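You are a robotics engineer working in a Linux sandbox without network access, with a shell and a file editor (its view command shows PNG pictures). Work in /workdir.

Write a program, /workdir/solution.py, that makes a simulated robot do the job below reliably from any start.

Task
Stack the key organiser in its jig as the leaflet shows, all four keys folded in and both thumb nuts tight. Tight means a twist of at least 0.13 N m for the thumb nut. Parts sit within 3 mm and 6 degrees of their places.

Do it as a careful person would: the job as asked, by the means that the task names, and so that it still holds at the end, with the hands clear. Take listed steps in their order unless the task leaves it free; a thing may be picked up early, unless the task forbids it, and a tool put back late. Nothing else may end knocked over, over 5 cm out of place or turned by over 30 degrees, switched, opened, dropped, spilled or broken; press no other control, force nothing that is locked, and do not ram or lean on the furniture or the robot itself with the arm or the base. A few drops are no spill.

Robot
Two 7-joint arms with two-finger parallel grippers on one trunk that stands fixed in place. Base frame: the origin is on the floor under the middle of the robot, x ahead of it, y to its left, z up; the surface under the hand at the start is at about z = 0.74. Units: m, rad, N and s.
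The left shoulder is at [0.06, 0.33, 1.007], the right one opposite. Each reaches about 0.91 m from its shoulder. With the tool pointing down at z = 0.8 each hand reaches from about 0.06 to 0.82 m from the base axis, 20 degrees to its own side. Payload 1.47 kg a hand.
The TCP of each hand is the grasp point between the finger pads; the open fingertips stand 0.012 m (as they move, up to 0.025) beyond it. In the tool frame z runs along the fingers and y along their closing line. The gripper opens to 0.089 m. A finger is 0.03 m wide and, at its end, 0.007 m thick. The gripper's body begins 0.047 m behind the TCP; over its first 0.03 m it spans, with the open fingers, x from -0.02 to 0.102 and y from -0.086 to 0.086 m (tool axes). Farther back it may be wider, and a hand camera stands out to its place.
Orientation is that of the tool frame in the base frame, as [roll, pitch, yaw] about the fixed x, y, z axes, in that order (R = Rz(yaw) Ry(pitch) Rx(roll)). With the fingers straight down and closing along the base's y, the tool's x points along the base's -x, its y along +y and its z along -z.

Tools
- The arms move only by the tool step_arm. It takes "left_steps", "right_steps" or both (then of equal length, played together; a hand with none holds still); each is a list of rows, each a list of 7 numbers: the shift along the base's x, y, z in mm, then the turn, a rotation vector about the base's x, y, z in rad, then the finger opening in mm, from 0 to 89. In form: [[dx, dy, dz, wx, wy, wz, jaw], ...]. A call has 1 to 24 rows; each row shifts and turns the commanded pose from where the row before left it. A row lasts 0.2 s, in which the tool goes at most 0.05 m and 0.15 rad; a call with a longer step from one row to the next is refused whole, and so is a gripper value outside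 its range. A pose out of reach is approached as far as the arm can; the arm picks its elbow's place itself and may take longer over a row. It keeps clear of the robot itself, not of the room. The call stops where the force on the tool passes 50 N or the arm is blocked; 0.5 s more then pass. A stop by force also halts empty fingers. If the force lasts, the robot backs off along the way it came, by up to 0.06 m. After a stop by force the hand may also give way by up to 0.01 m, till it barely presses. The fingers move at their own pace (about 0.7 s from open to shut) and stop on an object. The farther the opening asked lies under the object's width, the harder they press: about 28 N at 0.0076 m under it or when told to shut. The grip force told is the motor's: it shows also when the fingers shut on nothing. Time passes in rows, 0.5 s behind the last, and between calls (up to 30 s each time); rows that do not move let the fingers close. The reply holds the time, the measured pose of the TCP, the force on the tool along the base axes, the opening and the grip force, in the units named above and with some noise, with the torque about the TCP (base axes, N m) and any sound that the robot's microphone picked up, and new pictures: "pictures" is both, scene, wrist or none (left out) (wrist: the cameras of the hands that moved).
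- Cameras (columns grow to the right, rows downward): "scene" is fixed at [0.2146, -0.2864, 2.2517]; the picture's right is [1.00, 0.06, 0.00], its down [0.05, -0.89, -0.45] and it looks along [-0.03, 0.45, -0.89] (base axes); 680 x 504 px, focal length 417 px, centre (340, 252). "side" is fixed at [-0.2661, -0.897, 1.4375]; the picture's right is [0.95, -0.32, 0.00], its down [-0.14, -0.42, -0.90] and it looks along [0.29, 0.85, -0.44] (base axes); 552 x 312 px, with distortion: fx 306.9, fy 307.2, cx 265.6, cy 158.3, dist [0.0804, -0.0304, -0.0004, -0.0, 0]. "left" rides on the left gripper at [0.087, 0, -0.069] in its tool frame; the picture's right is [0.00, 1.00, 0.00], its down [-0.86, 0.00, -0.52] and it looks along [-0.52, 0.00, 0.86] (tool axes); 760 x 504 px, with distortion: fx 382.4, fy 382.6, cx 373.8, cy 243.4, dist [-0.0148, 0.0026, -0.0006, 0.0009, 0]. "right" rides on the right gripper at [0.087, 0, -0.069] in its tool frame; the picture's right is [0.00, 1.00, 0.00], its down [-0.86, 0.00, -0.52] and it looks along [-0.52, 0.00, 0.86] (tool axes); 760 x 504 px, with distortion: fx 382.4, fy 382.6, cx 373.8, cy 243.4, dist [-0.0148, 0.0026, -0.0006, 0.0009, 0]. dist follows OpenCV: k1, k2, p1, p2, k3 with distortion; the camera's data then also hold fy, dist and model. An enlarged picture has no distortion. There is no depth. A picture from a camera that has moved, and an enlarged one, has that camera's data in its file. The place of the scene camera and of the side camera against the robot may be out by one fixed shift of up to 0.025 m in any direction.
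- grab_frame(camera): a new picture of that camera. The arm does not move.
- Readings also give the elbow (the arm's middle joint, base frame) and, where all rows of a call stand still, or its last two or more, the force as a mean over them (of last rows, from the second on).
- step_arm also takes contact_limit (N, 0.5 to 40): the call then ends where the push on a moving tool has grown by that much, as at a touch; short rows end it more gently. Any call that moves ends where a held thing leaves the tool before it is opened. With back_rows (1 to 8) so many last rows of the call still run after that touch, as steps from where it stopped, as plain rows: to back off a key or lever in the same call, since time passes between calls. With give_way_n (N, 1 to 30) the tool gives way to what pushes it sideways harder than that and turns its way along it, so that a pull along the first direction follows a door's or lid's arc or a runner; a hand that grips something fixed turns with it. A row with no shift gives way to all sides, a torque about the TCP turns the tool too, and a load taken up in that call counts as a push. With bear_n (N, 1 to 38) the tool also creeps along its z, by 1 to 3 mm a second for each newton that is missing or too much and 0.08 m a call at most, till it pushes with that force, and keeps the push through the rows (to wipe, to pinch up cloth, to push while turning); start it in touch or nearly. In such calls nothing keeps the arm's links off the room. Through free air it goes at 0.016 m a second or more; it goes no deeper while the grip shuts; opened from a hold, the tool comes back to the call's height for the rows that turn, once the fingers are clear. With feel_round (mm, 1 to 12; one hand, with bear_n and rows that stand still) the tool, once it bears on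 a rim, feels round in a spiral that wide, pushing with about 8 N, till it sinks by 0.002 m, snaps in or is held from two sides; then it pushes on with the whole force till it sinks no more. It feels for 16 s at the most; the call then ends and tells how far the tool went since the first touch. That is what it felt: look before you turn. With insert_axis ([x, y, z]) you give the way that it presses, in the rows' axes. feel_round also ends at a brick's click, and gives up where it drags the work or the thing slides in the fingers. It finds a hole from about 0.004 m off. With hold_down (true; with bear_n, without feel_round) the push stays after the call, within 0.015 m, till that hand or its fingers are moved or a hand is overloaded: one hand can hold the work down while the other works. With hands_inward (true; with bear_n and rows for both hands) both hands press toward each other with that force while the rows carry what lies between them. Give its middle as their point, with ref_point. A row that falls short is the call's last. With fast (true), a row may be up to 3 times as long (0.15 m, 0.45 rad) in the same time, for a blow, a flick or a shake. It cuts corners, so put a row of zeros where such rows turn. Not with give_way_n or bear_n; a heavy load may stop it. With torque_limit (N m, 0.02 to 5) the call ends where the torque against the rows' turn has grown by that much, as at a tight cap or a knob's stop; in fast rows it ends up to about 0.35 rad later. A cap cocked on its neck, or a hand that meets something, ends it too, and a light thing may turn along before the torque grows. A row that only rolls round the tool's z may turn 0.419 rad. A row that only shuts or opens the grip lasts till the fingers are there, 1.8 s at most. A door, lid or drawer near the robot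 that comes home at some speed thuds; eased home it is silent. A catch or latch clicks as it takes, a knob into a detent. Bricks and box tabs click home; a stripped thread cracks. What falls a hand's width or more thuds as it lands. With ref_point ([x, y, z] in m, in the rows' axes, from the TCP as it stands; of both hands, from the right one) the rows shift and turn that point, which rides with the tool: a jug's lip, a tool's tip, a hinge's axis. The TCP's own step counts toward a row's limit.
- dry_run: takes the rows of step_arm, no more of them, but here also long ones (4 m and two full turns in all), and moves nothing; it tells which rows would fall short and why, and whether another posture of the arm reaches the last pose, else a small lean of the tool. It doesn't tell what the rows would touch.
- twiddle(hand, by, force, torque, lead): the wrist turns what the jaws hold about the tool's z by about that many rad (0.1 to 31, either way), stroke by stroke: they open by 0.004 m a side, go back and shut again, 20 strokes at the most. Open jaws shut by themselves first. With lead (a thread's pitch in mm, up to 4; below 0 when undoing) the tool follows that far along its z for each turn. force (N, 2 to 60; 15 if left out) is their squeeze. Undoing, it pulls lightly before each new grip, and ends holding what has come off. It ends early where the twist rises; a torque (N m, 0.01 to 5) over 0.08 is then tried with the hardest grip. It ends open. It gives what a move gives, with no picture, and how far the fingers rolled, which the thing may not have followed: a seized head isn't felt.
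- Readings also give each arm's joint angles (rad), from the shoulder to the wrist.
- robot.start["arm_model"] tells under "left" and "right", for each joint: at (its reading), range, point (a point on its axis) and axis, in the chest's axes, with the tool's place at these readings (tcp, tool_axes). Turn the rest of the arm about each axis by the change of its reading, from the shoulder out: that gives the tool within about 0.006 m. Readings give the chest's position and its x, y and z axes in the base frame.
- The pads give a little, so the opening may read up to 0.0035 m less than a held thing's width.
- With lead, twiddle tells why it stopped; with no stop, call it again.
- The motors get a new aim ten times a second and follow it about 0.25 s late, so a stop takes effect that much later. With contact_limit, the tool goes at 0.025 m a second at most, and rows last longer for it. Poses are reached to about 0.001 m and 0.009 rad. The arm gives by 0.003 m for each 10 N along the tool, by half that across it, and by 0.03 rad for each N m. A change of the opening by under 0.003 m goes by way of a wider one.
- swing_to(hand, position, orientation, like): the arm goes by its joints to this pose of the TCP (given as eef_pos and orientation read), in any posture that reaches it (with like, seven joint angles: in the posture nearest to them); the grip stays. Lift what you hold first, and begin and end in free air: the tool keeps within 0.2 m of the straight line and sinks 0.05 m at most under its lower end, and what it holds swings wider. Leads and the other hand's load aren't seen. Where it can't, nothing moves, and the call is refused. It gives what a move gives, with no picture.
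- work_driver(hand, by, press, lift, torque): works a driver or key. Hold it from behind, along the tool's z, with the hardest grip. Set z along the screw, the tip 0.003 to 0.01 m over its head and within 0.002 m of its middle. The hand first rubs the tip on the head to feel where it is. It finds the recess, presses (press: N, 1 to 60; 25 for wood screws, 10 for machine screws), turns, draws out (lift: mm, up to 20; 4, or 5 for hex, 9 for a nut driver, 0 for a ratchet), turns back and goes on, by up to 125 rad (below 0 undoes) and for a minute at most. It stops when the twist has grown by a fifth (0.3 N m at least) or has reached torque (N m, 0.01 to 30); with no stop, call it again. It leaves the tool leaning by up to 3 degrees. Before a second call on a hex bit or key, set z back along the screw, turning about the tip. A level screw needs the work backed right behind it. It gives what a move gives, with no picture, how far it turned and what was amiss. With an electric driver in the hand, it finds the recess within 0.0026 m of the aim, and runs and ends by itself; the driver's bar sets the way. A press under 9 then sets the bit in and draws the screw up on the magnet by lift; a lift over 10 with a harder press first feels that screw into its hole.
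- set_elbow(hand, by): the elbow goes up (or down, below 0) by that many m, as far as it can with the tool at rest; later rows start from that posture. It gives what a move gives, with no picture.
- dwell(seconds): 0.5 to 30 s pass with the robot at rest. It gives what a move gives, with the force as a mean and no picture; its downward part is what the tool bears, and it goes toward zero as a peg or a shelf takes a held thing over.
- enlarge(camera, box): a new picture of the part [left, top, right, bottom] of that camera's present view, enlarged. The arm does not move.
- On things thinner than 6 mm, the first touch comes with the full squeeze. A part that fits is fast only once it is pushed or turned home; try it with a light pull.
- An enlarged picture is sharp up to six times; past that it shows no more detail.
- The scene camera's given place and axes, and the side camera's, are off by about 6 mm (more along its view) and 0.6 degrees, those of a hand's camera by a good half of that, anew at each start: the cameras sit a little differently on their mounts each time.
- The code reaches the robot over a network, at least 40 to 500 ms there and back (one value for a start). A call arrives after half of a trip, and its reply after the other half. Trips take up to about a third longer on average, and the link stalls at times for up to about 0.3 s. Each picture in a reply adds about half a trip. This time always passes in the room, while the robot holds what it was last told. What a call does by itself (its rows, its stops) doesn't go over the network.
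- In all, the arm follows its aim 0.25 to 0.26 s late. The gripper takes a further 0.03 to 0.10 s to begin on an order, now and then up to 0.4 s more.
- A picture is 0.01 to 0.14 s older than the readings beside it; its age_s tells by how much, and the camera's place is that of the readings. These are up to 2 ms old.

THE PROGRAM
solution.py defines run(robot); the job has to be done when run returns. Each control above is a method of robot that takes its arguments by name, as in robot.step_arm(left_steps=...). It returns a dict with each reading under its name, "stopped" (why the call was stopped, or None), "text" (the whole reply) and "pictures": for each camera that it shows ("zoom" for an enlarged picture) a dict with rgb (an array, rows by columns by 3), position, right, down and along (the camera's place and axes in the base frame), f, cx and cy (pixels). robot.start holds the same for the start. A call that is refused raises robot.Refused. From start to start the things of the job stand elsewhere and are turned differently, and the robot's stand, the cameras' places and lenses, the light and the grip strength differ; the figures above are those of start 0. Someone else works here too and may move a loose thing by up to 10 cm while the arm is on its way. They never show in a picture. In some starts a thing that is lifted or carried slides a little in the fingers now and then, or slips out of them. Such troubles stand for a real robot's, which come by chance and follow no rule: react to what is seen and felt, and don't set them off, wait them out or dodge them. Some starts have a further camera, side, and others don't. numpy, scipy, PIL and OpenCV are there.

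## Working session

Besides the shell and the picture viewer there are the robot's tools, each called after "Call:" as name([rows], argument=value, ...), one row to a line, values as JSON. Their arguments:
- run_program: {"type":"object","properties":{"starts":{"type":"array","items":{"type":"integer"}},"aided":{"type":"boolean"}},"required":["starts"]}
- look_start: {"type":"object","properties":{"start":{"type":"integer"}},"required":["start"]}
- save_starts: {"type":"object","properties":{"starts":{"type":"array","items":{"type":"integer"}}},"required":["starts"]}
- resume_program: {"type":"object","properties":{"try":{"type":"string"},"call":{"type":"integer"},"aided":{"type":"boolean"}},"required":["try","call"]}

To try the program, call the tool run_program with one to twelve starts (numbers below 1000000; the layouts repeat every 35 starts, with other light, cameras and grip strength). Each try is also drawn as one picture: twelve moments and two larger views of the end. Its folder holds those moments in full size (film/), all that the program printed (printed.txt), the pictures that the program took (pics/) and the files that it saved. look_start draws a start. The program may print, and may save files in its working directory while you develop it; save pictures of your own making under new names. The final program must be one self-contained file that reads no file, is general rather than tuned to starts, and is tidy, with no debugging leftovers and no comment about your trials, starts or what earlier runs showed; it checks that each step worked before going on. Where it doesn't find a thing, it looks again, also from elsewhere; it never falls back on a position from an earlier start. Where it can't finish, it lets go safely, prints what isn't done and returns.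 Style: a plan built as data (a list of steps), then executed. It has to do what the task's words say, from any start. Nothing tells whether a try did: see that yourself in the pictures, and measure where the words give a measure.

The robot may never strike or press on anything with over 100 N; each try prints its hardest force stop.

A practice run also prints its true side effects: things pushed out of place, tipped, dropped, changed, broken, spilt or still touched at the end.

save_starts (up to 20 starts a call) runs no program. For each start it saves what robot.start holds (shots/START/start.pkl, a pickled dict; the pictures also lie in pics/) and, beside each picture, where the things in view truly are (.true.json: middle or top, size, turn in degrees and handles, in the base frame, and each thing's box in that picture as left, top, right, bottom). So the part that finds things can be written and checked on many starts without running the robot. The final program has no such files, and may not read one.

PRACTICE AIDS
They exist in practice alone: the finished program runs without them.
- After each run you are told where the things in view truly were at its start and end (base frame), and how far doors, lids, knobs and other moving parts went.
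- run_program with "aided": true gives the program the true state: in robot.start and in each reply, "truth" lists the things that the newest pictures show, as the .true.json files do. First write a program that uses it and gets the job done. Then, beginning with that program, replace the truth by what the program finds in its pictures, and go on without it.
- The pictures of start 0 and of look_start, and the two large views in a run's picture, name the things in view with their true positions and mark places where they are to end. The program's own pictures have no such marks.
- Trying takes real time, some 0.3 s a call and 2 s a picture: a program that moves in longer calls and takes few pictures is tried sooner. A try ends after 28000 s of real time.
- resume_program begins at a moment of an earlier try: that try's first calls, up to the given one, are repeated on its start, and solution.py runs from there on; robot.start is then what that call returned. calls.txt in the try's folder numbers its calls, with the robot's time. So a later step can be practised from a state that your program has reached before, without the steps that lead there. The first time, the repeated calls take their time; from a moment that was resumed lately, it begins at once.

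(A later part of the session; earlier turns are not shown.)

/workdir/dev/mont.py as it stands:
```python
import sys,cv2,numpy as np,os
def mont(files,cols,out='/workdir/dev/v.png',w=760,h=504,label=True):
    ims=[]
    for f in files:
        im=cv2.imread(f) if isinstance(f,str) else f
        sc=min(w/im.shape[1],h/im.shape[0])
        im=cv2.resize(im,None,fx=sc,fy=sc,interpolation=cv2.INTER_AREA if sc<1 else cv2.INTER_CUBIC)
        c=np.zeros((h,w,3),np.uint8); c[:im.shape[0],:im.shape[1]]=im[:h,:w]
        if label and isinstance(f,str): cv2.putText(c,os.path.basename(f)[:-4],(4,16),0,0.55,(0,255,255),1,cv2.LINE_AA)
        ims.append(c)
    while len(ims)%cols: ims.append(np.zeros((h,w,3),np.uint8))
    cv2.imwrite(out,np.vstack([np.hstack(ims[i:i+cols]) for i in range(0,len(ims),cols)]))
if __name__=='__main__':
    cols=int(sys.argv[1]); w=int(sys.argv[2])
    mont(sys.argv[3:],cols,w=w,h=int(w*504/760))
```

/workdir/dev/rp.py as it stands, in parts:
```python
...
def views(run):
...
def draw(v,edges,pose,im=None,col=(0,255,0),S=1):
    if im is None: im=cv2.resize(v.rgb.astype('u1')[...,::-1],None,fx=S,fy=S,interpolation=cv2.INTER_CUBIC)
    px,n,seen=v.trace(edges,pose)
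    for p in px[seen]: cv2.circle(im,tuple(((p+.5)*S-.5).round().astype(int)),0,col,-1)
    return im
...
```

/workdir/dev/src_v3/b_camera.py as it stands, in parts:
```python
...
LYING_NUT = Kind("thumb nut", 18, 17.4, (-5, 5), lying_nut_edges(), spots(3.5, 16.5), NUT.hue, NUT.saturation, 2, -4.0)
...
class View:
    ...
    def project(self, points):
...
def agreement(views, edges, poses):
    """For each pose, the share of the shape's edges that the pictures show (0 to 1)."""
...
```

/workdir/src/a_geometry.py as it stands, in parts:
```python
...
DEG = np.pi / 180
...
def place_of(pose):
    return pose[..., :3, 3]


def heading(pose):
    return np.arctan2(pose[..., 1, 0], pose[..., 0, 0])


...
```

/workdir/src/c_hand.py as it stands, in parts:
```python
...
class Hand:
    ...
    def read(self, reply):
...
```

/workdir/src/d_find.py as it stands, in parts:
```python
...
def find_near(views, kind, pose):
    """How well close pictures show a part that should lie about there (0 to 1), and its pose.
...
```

```bash
cd /workdir/dev; cat > /tmp/a.py <<'E'
exec(open('rp.py').read())
V,J=views('022_start111'); ims=[]
E=V[53].l['expect']; P=find_near([V[52],V[53]],LYING_NUT,E)[1]; print(place_of(P),heading(P)/DEG)
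print([t for t in V[53].l['truth'] if 'nut' in t['name']])
for i,S in ((1,10),(5,10),(6,10),(40,10),(41,10),(42,10),(52,3),(53,3)):
    v=V[i]; im=draw(v,LYING_NUT.edges,P,S=S); c=(v.project(place_of(P)+[0,0,9])*S).astype(int); w=200
    im=cv2.copyMakeBorder(im,w,w,w,w,0)[c[1]:c[1]+2*w,c[0]:c[0]+2*w]; im=(255*(im/255.)**0.75).astype('u1'); ims.append(im); print(i,agreement([v],LYING_NUT.edges,P))
mont(ims,4,w=400,h=400)
E
python3 /tmp/a.py
```

```text
[600.6 -22.  740. ] 93.87010953798412
[{'name': 'thumb nut', 'centre': [0.73, 0.16, 0.78], 'size': [0.018, 0.018, 0.01], 'yaw': 13.0, 'tilt': 0, 'foot_top_z': [0.775, 0.785]}, {'name': 'thumb nut', 'centre': [0.6, -0.021, 0.748], 'size': [0.018, 0.018, 0.01], 'yaw': -177.0, 'tilt': 90, 'foot_top_z': [0.737, 0.76]}]
1 0.5526213515688001
5 0.41217511929883177
6 0.5169202129971773
40 0.5545605083909955
41 0.44656925128800035
42 0.5504653461720207
52 0.5904444454263841
53 0.5625001397109978
```

View /workdir/dev/v.png

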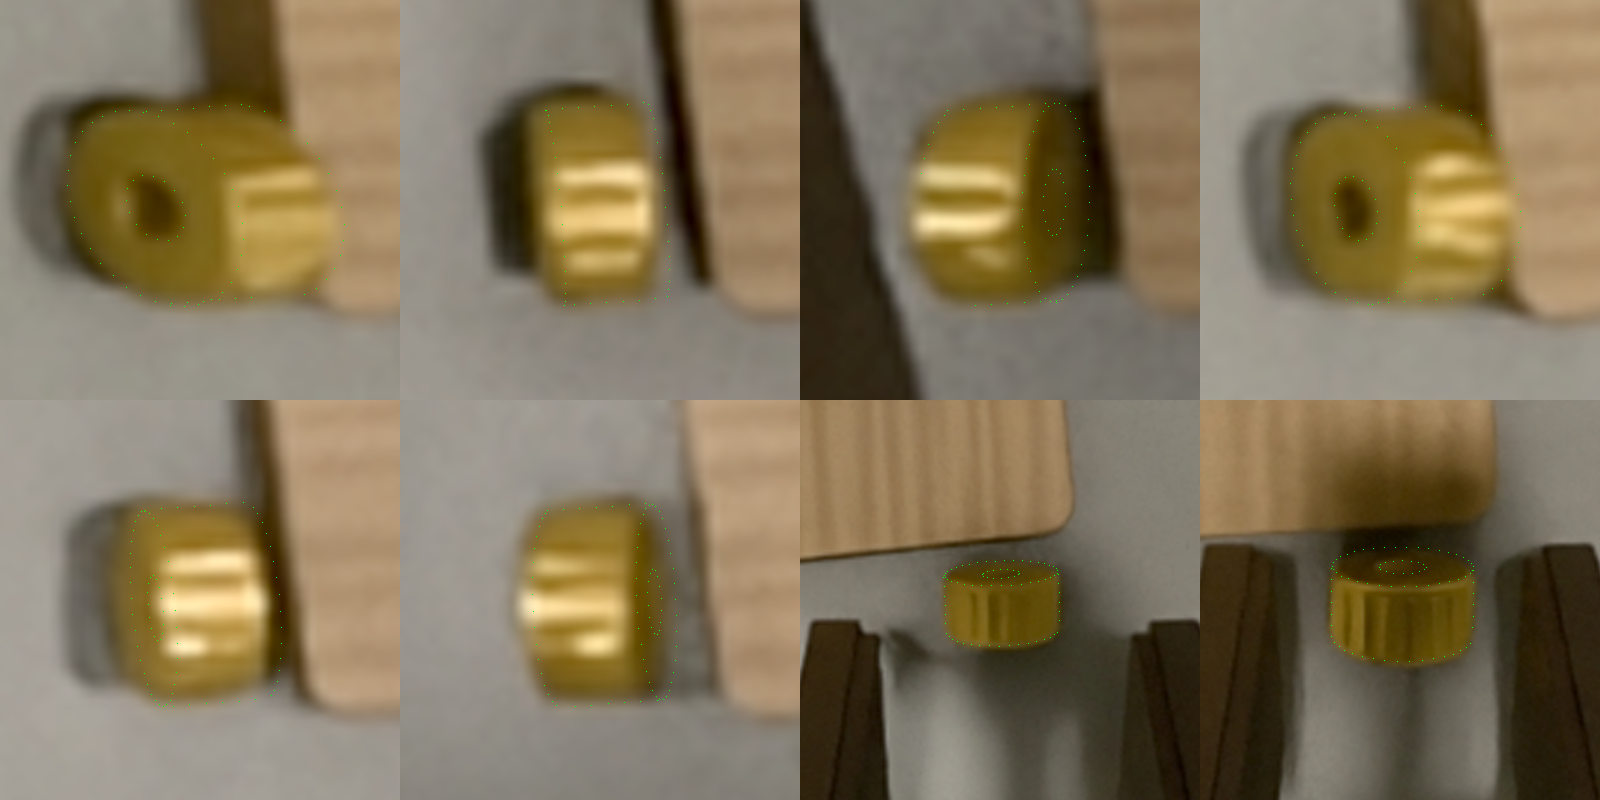

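```bash
cd /workdir; ls; ls dev src; wc -l src/*
```

```text
dev
pics
runs
shots
solution.py
src
start0
dev:
ba.py
build.py
data.py
ed.py
exp_head.py
exp_nut.py
exp_over.py
exp_stack.py
exp_tw.py
fit0.py
lib0.py
ls.py
mont.py
mount0.pkl
rp.py
sheet_left0.png
sheet_left1.png
sheet_left2.png
sheet_right0.png
sheet_right1.png
sheet_right2.png
sheet_scene0.png
sheet_scene1.png
sheet_scene2.png
src_v1
src_v2
src_v3
summ.py
t_aim.py
t_bias.py
t_cal.py
t_cand.py
t_close.py
t_col.py
t_dbg.py
t_err.py
t_geo.py
t_jig.py
t_log.py
t_map.py
t_model.py
t_near.py
t_onpost.py
t_ph.py
t_plan.py
t_post.py
t_real.py
t_show.py
t_sur.py
t_yaw.py
tail.py
truth.py
v.png
v0.png
v1.png
v2.png
x_fine.py
x_nut.py
x_nut2.py
x_posture.py

src:
a_geometry.py
b_camera.py
c_hand.py
d_find.py
e_bench.py
f_grip.py
g_job.py
   69 src/a_geometry.py
  256 src/b_camera.py
  166 src/c_hand.py
  262 src/d_find.py
  143 src/e_bench.py
  103 src/f_grip.py
  421 src/g_job.py
 1420 total
```

```bash
cd /workdir; cat src/a_geometry.py src/b_camera.py
```

```text
"""Stacks the key organiser in its jig. Lengths are in mm, poses are 4 x 4 frames."""
import contextlib
import itertools
from dataclasses import dataclass, field

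import cv2
import numpy as np
from scipy import ndimage
from scipy.optimize import least_squares
from scipy.spatial.transform import Rotation

DEG = np.pi / 180


# ---------------------------------------------------------------- geometry

def shift(x=0.0, y=0.0, z=0.0):
    pose = np.eye(4)
    pose[:3, 3] = x, y, z
    return pose


def turn(x=0.0, y=0.0, z=0.0):
    pose = np.eye(4)
    pose[:3, :3] = cv2.Rodrigues(np.array([x, y, z], float))[0]
    return pose


def inverse(pose):
    return np.linalg.inv(pose)


def carry(pose, points):
    """Points given in a frame (or in a stack of frames), in that frame's parent."""
    return np.asarray(points) @ np.swapaxes(pose[..., :3, :3], -1, -2) + pose[..., None, :3, 3]


def place_of(pose):
    return pose[..., :3, 3]


def heading(pose):
    return np.arctan2(pose[..., 1, 0], pose[..., 0, 0])


def slant(pose):
    return np.arccos(np.clip(abs(pose[..., 2, 2]), 0, 1))


def wrap(angle):
    return (angle + np.pi) % (2 * np.pi) - np.pi


def turn_between(first, second):
    return Rotation.from_matrix(second[:3, :3] @ first[:3, :3].T).as_rotvec()


def distance(first, second):
    return np.linalg.norm(place_of(first) - place_of(second), axis=-1)


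def level(pose):
    return shift(*place_of(pose)) @ turn(z=heading(pose))


def raised(pose, height):
    return shift(z=height) @ pose


# ---------------------------------------------------------------- shapes

TABLE, BOARD, RIB = 740.0, 748.0, 756.0     # heights of what a part may lie on
JIG_TOP, POST_TOP, POST_SPAN = 757.0, 783.0, 45.0


def rim(length, width, radius, z, x=0.0, lower=False, step=1.5):
    """Samples of a level edge round a rounded box: place, tangent and the side it is seen from."""
    angles = (np.arange(4)[:, None] + np.linspace(0, 1, 9)).ravel() * np.pi / 2
    corners = np.repeat([[1, 1], [-1, 1], [-1, -1], [1, -1]], 9, axis=0)
    ring = corners * [length / 2 - radius, width / 2 - radius] + radius * np.c_[np.cos(angles), np.sin(angles)]
    ring, angles = np.vstack([ring, ring[:1]]), np.r_[angles, 2 * np.pi]
    run = np.r_[0, np.cumsum(np.linalg.norm(np.diff(ring, axis=0), axis=1) + 1e-9)]
    at = np.linspace(0, run[-1], max(16, int(run[-1] / step)), endpoint=False)
    px, py, out = (np.interp(at, run, values) for values in (ring[:, 0] + x, ring[:, 1], angles))
    zero = np.zeros_like(px)
    facing = np.c_[np.cos(out), np.sin(out), zero] if lower else np.c_[zero, zero, zero + 1]
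    return np.stack([np.c_[px, py, zero + z], np.c_[-np.sin(out), np.cos(out), zero], facing], axis=1)


def slab(length, width, radius, height, bevel=0.3, step=1.5):
    return np.vstack([rim(length - 2 * bevel, width - 2 * bevel, radius - bevel, height - bevel, step=step),
                      rim(length, width, radius, bevel, lower=True, step=step)])


def hole(diameter, z, x=0.0):
    return rim(diameter, diameter, diameter / 2, z, x)


def blade():
    sides = rim(30, 7.7, 0.1, 3.2, x=24.5)
    return sides[(abs(sides[:, 1, 0]) > 0.99) & (sides[:, 0, 0] > 13)]


def spots(radius, z, xs=(0.0,)):
    angles = np.arange(16) * np.pi / 8
    return np.vstack([np.c_[x + radius * np.cos(angles), radius * np.sin(angles), np.full(16, z)] for x in xs])


@dataclass(eq=False)
class Kind:
    """A kind of part. Its frame lies on its underside, in its hole (the bar's: between its holes)."""
    name: str
    width: float
    height: float
    extent: tuple                           # from where to where it reaches along its x
    edges: np.ndarray
    face: np.ndarray                        # points on its coloured top
    hue: tuple                              # middle and half range, degrees
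    saturation: tuple
    symmetry: int                           # 1: has a way round; 2: two alike; 0: round
    depth: float                            # how far the fingertips go beneath its underside
    drop: float = 1.0                       # how far it may fall to its seat


def key_kind(colour, hue, saturation):
    edges = np.vstack([rim(21.9, 21.8, 6, 3.4, x=0.85), rim(22, 22, 6.5, -0.7, x=0.85, lower=True), hole(5.7, 3.6), blade()])
    return Kind(colour + " key", 22, 5, (-10, 42), edges, spots(7, 5), hue, saturation, 1, 0.7)


def lying_nut_edges():
    parts = []
    for side in (1, -1):
        face = np.vstack([rim(18, 18, 9, 4.7), rim(18, 18, 9, 4.7, lower=True), hole(6, 4.5)])
        face = face @ turn(y=side * 90 * DEG)[:3, :3].T
        face[:, 0, 2] += 8.7
        parts.append(face)
    flanks = rim(10, 18.2, 0.1, 8.7)
    return np.vstack(parts + [flanks[abs(flanks[:, 1, 0]) > 0.99]])


RED_KEY = key_kind("red", (4, 10), (0.3, 1))
BLUE_KEY = key_kind("blue", (220, 25), (0.3, 1))
YELLOW_KEY = key_kind("yellow", (52, 9), (0.35, 1))
GREEN_KEY = key_kind("green", (125, 35), (0.2, 1))
KEYS = RED_KEY, BLUE_KEY, YELLOW_KEY, GREEN_KEY
SPACER = Kind("spacer", 20, 3, (-10, 10), np.vstack([rim(20, 20, 10, 2.4), rim(20, 20, 10, 0.4, lower=True), hole(5.7, 2.3)]),
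              spots(6.5, 3), (0, 360), (0, 0.22), 0, 1.3, 5.5)
TOP_BAR = Kind("top bar", 22, 4, (-56, 56),
               np.vstack([rim(111.6, 21.9, 6.3, 3.5, step=3), rim(112, 22, 6.5, 0.2, lower=True, step=3),
                          hole(5.9, 3.4, -45), hole(5.9, 3.4, 45)]),
               spots(7, 4, (-45, -22, 0, 22, 45)), (20, 8), (0.35, 1), 2, 2.0)
NUT = Kind("thumb nut", 18, 10, (-9, 9), np.vstack([rim(18.3, 18.3, 9.15, 9.05), rim(18, 18, 9, 0, lower=True), hole(5.55, 8.8)]),
           spots(6, 10), (52, 13.5), (0.25, 1), 0, -2.0, 4.0)
LYING_NUT = Kind("thumb nut", 18, 17.4, (-5, 5), lying_nut_edges(), spots(3.5, 16.5), NUT.hue, NUT.saturation, 2, -4.0)
HELD_NUT_EDGES = np.vstack([rim(18, 18, 9, 9.05, lower=True) * [[1], [1], [-1]], rim(18, 18, 9, 0, lower=True), hole(7, 10)])
JIG_EDGES = np.vstack([slab(170, 54, 4.5, JIG_TOP - TABLE, step=3), rim(113, 23, 0.5, JIG_TOP - TABLE, step=3)])

LEAFLET_WIDTH, LEAFLET_LENGTH, LEAFLET_SLOPE = 420, 328, 54 * DEG       # its frame is in the middle of its foot
LEAFLET_EDGES = (rim(LEAFLET_WIDTH, LEAFLET_LENGTH, 0.5, 0, step=6) - [[0, LEAFLET_LENGTH / 2, 0], [0] * 3, [0] * 3]
                 ) @ turn(x=LEAFLET_SLOPE)[:3, :3]
LEAFLET_EDGES = LEAFLET_EDGES[LEAFLET_EDGES[:, 0, 2] < 60]


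# ---------------------------------------------------------------- cameras

MOUNT = shift(87, 0, -69 - 24.7) @ turn(y=-31.1 * DEG) @ turn(z=90 * DEG)


@dataclass
class Lens:
    """What is known of a hand camera: where it sits, and the colour that it gives the table."""
    mount: np.ndarray = field(default_factory=MOUNT.copy)
    grey: np.ndarray = None


def sample(image, pixels):
    """The image's values at an array of pixel places; zero outside."""
    flat = pixels.reshape(-1, 2).astype(np.float32)
    padded = np.vstack([flat, np.zeros((-len(flat) % 1024, 2), np.float32)]).reshape(-1, 1024, 2)
    values = cv2.remap(image, padded, None, cv2.INTER_LINEAR)
    return values.reshape(-1, *image.shape[2:])[:len(flat)].reshape(pixels.shape[:-1] + image.shape[2:])


class View:
    """A picture of a hand camera with the pose that the hand had."""

    def __init__(self, picture, pose, gap, lens):
        self.rgb = np.asarray(picture["rgb"], np.float32)
        self.pose, self.lens = pose, lens
        self.focal = np.array([picture["f"], picture.get("fy", picture["f"])])
        self.centre = np.array([picture["cx"], picture["cy"]]) - 0.5
        self.distortion = picture.get("dist", [0.0] * 5)
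        self.clear = self.past_fingers(gap)
        smooth = cv2.GaussianBlur(self.rgb, (0, 0), 0.8)
        level = 8 * (cv2.GaussianBlur(self.rgb.max(axis=2), (0, 0), 6)[..., None] + 15)
        across, down = (cv2.Sobel(smooth, cv2.CV_32F, *way) / level for way in ((1, 0), (0, 1)))
        self.tensor = np.dstack([(a * b).sum(axis=2) for a, b in ((across, across), (across, down), (down, down))])

    @property
    def camera(self):
        return self.pose @ self.lens.mount

    def project(self, points):
        seen = (points - place_of(self.camera)) @ self.camera[:3, :3]
        depth = np.maximum(seen[..., 2], 1e-3)
        x, y = np.clip(seen[..., 0] / depth, -2, 2), np.clip(seen[..., 1] / depth, -2, 2)
        k1, k2, p1, p2, k3 = self.distortion
        r2 = x * x + y * y
        gain = 1 + r2 * (k1 + r2 * (k2 + r2 * k3))
        bent = np.stack([x * gain + 2 * p1 * x * y + p2 * (r2 + 2 * x * x),
                         y * gain + 2 * p2 * x * y + p1 * (r2 + 2 * y * y)], axis=-1)
        return bent * self.focal + self.centre

    def past_fingers(self, gap):
        """One where the picture shows the room, zero at its border and on the fingers."""
        clear = np.zeros(self.rgb.shape[:2], np.float32)
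        clear[3:-3, 3:-3] = 1
        half, drawn_back = gap / 2, shift(z=-12.5 * (gap / 89) ** 3.5)
        links = [(16, half - 0.5, half + 9, 1, -20), (17, half - 0.5, half + 15, -14, -50), (22, half + 2, half + 26, -36, -58),
                 (24, 8, 66, -66, -74)]
        for side in (1, -1):
            boxes = [np.array(list(itertools.product((-x, x), (side * inner, side * outer), (low, high))), float)
                     for x, inner, outer, low, high in links]
            for solid in (boxes[0], boxes[1], np.vstack(boxes[2:])):
                pixels = self.project(carry(self.pose @ drawn_back, solid)).round().astype(np.int32)
                cv2.fillConvexPoly(clear, cv2.convexHull(pixels), 0)
        return clear

    def colours(self, points):
        """Hue (degrees), saturation and brightness (the table's is one) at points, and which are in sight."""
        pixels = self.project(points)
        grey = np.full(3, 150.0) if self.lens.grey is None else self.lens.grey
        rgb = (sample(self.rgb, pixels) / grey).astype(np.float32)
        hsv = cv2.cvtColor(rgb.reshape(1, -1, 3), cv2.COLOR_RGB2HSV).reshape(rgb.shape)
        hsv[..., 0] -= 14 * (hsv[..., 1] - 0.6)             # warm colours turn yellower as they deepen in shade
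        return hsv, sample(self.clear, pixels) > 0.5

    def sharpness(self, pixels, normals):
        """How steeply the colour changes along the normals."""
        xx, xy, yy = np.moveaxis(sample(self.tensor, pixels), -1, 0)
        nx, ny = normals[..., 0], normals[..., 1]
        return np.sqrt(np.maximum(xx * nx * nx + 2 * xy * nx * ny + yy * ny * ny, 0))

    def trace(self, edges, poses):
        """Where the edges fall in the picture: pixels, normals, and whether each is in sight."""
        points = carry(poses, edges[:, 0])
        pixels = self.project(points)
        along = self.project(carry(poses, edges[:, 0] + 0.1 * edges[:, 1])) - pixels
        normals = along[..., ::-1] * [1, -1] / (np.linalg.norm(along, axis=-1, keepdims=True) + 1e-9)
        facing = edges[:, 2] @ np.swapaxes(poses[..., :3, :3], -1, -2)
        ray = place_of(self.camera) - points
        faces = np.sum(facing * ray, axis=-1) > 0.15 * np.linalg.norm(ray, axis=-1)
        return pixels, normals, faces & (sample(self.clear, pixels) > 0.5)


# ---------------------------------------------------------------- fitting shapes to pictures

FAINT = 0.04                                # the sharpness of an edge that is just seen


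def agreement(views, edges, poses):
    """For each pose, the share of the shape's edges that the pictures show (0 to 1)."""
    total = count = 0
    for view in views:
        pixels, normals, seen = view.trace(edges, poses)
        across = view.sharpness(pixels, normals)
        clean = np.maximum(across - view.sharpness(pixels, normals[..., ::-1] * [1, -1]), 0)
        total = total + np.sum(seen * clean / (clean + FAINT), axis=-1)
        count = count + np.maximum(seen.sum(axis=-1), 0.3 * len(edges))
    return total / count


def find_edges(view, edges, pose, reach):
    """The picture's edges nearest to the shape's: shape points, pixels, normals, weights."""
    pixels, normals, seen = view.trace(edges, pose)
    pixels, normals, points = pixels[seen], normals[seen], edges[seen, 0]
    if not len(points):
        return points, pixels, normals, np.zeros(0)
    steps = np.arange(-reach - 1, reach + 1.1)
    profile = view.sharpness(pixels[:, None] + steps[:, None] * normals[:, None], normals[:, None])
    before, here, after = profile[:, :-2], profile[:, 1:-1], profile[:, 2:]
    merit = here * (here >= before) * (here >= after) * np.exp(-0.5 * (steps[1:-1] / reach) ** 2)
    row, best = np.arange(len(points)), merit.argmax(axis=1)
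    a, b, c = before[row, best], here[row, best], after[row, best]
    offset = steps[best + 1] + np.clip(0.5 * (a - c) / np.minimum(a - 2 * b + c, -1e-9), -0.5, 0.5)
    return points, pixels + offset[:, None] * normals, normals, (merit[row, best] > 0) * b * b / (b * b + FAINT ** 2)


def adjust(views, edges, pose_for, spread, starts=None, reaches=(3, 2, 2)):
    """Fits the unknowns of pose_for, which are about zero within spread, to the pictures' edges."""
    spread = np.asarray(spread, float)
    unknowns = np.zeros(len(spread))
    for reach in reaches:
        poses = starts or [pose_for(unknowns * spread)] * len(views)
        found = [find_edges(view, edges, pose, reach) for view, pose in zip(views, poses)]

        def misfit(scaled):
            pose = pose_for(scaled * spread)
            gaps = [weights * np.sum((view.project(carry(pose, points)) - pixels) * normals, axis=1)
                    for view, (points, pixels, normals, weights) in zip(views, found)]
            gaps = np.concatenate(gaps)
            return np.r_[gaps / (1 + (gaps / 0.7) ** 2) ** 0.25, 2 * scaled]

        unknowns, starts = least_squares(misfit, unknowns, max_nfev=25, xtol=1e-4).x, None
    return pose_for(unknowns * spread)


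def nudged(pose, by):
    """The pose shifted and turned along its own axes."""
    return pose @ shift(*by[:3]) @ turn(*by[3:6])


def spread_round(pose, span, step, yaws=(0.0,), lifts=(0.0,)):
    """A stack of poses on a grid round a pose."""
    steps = np.arange(-round(span / step), round(span / step) + 1) * step
    offsets = np.array(list(itertools.product(steps, steps, lifts)))
    poses = np.repeat([pose @ turn(z=yaw) for yaw in yaws], len(offsets), axis=0)
    poses[:, :3, 3] += np.tile(offsets, (len(yaws), 1))
    return poses


def best_of(views, edges, poses):
    return poses[np.argmax(agreement(views, edges, poses))]
```

```bash
cd /workdir; cat src/c_hand.py
```

```text
# ---------------------------------------------------------------- hands

TIP = 24.7                                  # fingertips beyond the TCP
TO_TCP = shift(z=-TIP)
DOWN = np.diag([-1.0, 1.0, -1.0, 1.0])
ARM_LENGTH, WRIST_OFFSET, WRIST_TO_TIP = 648.5, 76.0, 271.5
STILL = 2                                   # rows that let an arm come to rest


def hand_pose(place, yaw, lean=(0.0, 0.0)):
    """Fingertips at a place, pointing down, with the wrist tipped towards lean."""
    return shift(*place) @ turn(-lean[1], lean[0]) @ turn(z=yaw) @ DOWN


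def yaw_and_lean(pose):
    up = -pose[:3, 2]
    lean = up[:2] / np.sinc(np.arccos(np.clip(up[2], -1, 1)) / np.pi)
    return heading(turn(lean[1], -lean[0]) @ pose @ DOWN), lean


class Hand:
    """One arm. Its pose is that of the point between the fingertips."""

    def __init__(self, robot, side):
        self.robot, self.side = robot, side
        self.sign = 1 if side == "left" else -1
        self.shoulder = np.array([60.0, 330.0 * self.sign, 1007.0])
        self.rest = hand_pose((400, 430 * self.sign, 1020), np.pi)
        self.read(robot.start)
        self.aim, self.jaw, self.lens = self.pose, 89.0, Lens()

    def read(self, reply):
        self.reply = reply
        tcp = shift(*1000 * np.array(reply[self.side + "_eef_pos"]))
        tcp[:3, :3] = Rotation.from_euler("xyz", reply[self.side + "_orientation"]).as_matrix()
        self.pose = tcp @ shift(z=TIP)
        self.gap = 1000 * reply[self.side + "_finger_gap"]
        joints = reply[self.side + "_joint angles"]
        self.twist, self.roll = abs(joints[2]), joints[6] + np.pi          # of the upper arm, and of the hand

    def spare_reach(self, pose):
        """How much farther the arm could stretch at this pose."""
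        axis = pose[..., :3, 2]
        arm = place_of(pose) - WRIST_TO_TIP * axis - self.shoulder
        along = np.sum(arm * axis, axis=-1)
        across = np.sqrt(np.maximum(np.sum(arm * arm, axis=-1) - along ** 2, 0))
        return ARM_LENGTH - np.hypot(across - WRIST_OFFSET, along)

    def bearing(self, pose):
        offset = place_of(pose) - self.shoulder
        return np.arctan2(offset[..., 1], offset[..., 0])

    def roll_at(self, pose):
        """The last joint's angle at this pose; its stops lie near zero and a full turn."""
        yaw = np.arctan2(-pose[..., 0, 1] - pose[..., 1, 0], pose[..., 1, 1] - pose[..., 0, 0])
        return self.sign * (yaw - self.bearing(pose)) % (2 * np.pi)

    def within_reach(self, poses, spare):
        """The poses tipped towards the shoulder as far as the reach needs, and by what angle."""
        bearing = self.bearing(poses)
        axis = np.stack([np.sin(bearing), -np.cos(bearing), 0 * bearing], axis=-1)
        tipped, angle = poses.copy(), np.zeros(np.shape(bearing))
        for _ in range(4):
            angle = np.clip(angle + (spare - self.spare_reach(tipped)) / WRIST_TO_TIP, 0, 40 * DEG)
            tipped[..., :3, :3] = Rotation.from_rotvec(axis * angle[..., None]).as_matrix() @ poses[..., :3, :3]
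        return tipped, angle

    def line(self, start, end, stride, roll=None):
        """Poses from start to end, with the wrist turning the way that its stops allow."""
        first = self.roll_at(start)
        if roll is not None:
            first = roll + wrap(first - roll)
        spin = self.sign * (self.roll_at(end) - first) + wrap(self.bearing(end) - self.bearing(start))
        (yaw, lean), (_, end_lean) = yaw_and_lean(start), yaw_and_lean(end)
        if distance(start, end) < 60 and np.linalg.norm(turn_between(start, end)) < 0.2 and abs(spin) < np.pi:
            spin = wrap(spin)
        angle = abs(spin) + np.linalg.norm(end_lean - lean)
        count = int(max(distance(start, end) / stride, angle / 0.14)) + 1
        return [hand_pose(place_of(start) * (1 - t) + place_of(end) * t, yaw + spin * t,
                          lean * (1 - t) + end_lean * t) for t in np.arange(1, count + 1) / count]

    def follow(self, path, **options):
        """Runs through the poses. Returns why the arm stopped, if it did."""
        for first in range(0, len(path), 24):
            tcps = [pose @ TO_TCP for pose in [self.aim] + path[first:first + 24]]
            rows = [[*map(float, place_of(b) - place_of(a)), *map(float, turn_between(a, b)), float(self.jaw)]
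                    for a, b in zip(tcps, tcps[1:])]
            self.read(self.robot.step_arm(**{self.side + "_steps": rows}, **options))
            if self.reply["stopped"]:
                self.aim = self.pose
                return self.reply["stopped"]
            self.aim = path[first:first + 24][-1]
        return None

    def move(self, *targets, stride=40.0, **options):
        """Goes through free air by way of the targets and comes to rest at the last."""
        path, start, roll = [], self.aim, self.roll
        for target in targets:
            path += self.line(start, target, stride, roll) + [target]
            start, roll = target, None
        return self.follow(path + [start] * (STILL - 1), **options) or self.settle()

    def settle(self):
        """Waits till a lagging arm is at rest, and learns from where it is what it takes its aim to be."""
        before = self.aim
        for _ in range(6):
            if distance(before, self.pose) < 1.5 and np.linalg.norm(turn_between(before, self.pose)) < 0.015:
                break
            before = self.pose
            self.follow([self.aim] * 2 * STILL)
        error = place_of(self.pose) - place_of(self.aim)
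        astray = np.linalg.norm(error) > 3 or np.linalg.norm(turn_between(self.aim, self.pose)) > 0.03
        self.aim = self.pose if astray else shift(*error / 2) @ self.aim

    def unwind(self):
        """Swings the elbow back on top; a twisted arm runs into the stop of its first joint."""
        tcp = self.aim @ TO_TCP
        posture = [-self.sign * float(self.bearing(tcp)), 0, 0, 2, 0, 1, float(self.roll_at(self.aim)) - np.pi]
        with contextlib.suppress(self.robot.Refused):
            self.read(self.robot.swing_to(hand=self.side, position=(place_of(tcp) / 1000).tolist(), like=posture,
                                          orientation=Rotation.from_matrix(tcp[:3, :3]).as_euler("xyz").tolist()))
            self.settle()

    def home_in(self, target):
        """Corrects the aim till the hand stands right over or at the target."""
        for _ in range(6):
            error, twist = (target - self.pose)[:2, 3], turn_between(self.pose, target)[2]
            if np.hypot(np.linalg.norm(error), POST_SPAN * twist) < 0.55:
                break
            place = place_of(self.aim)
            self.follow([shift(*0.7 * error) @ shift(*place) @ turn(z=0.7 * twist) @ shift(*-place) @ self.aim] * STILL)

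    def lower(self, height, limit=3.0):
        """Goes gently straight down to a height. Returns whether it touched something on the way."""
        for _ in range(3):
            start, drop = self.aim, self.pose[2, 3] - height
            if drop < 0.5:
                break
            if self.follow(self.line(start, raised(start, -drop), 2.0), contact_limit=limit):
                self.aim = raised(start, self.pose[2, 3] - start[2, 3])
                return True
        return False

    def feel(self, radius, force):
        """Feels for the hole with what the hand holds. Returns how far it sank."""
        before = self.pose[2, 3]
        self.follow([self.aim] * 2, bear_n=force, feel_round=radius, insert_axis=[0, 0, -1])
        self.aim = self.pose
        return before - self.pose[2, 3]

    def set_jaw(self, opening):
        self.jaw = opening
        self.follow([self.aim])

    def release(self, opening):
        """Takes the push off what it holds, and lets go."""
        push = self.reply[self.side + "_wrist_force"][2]
        if push > 2:
            self.follow([raised(self.aim, min(0.3 * push, 2.5))])
        self.set_jaw(opening)

    def look(self):
        self.follow([self.aim], pictures="wrist")
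        return View(self.reply["pictures"][self.side], self.pose, self.gap, self.lens)
```

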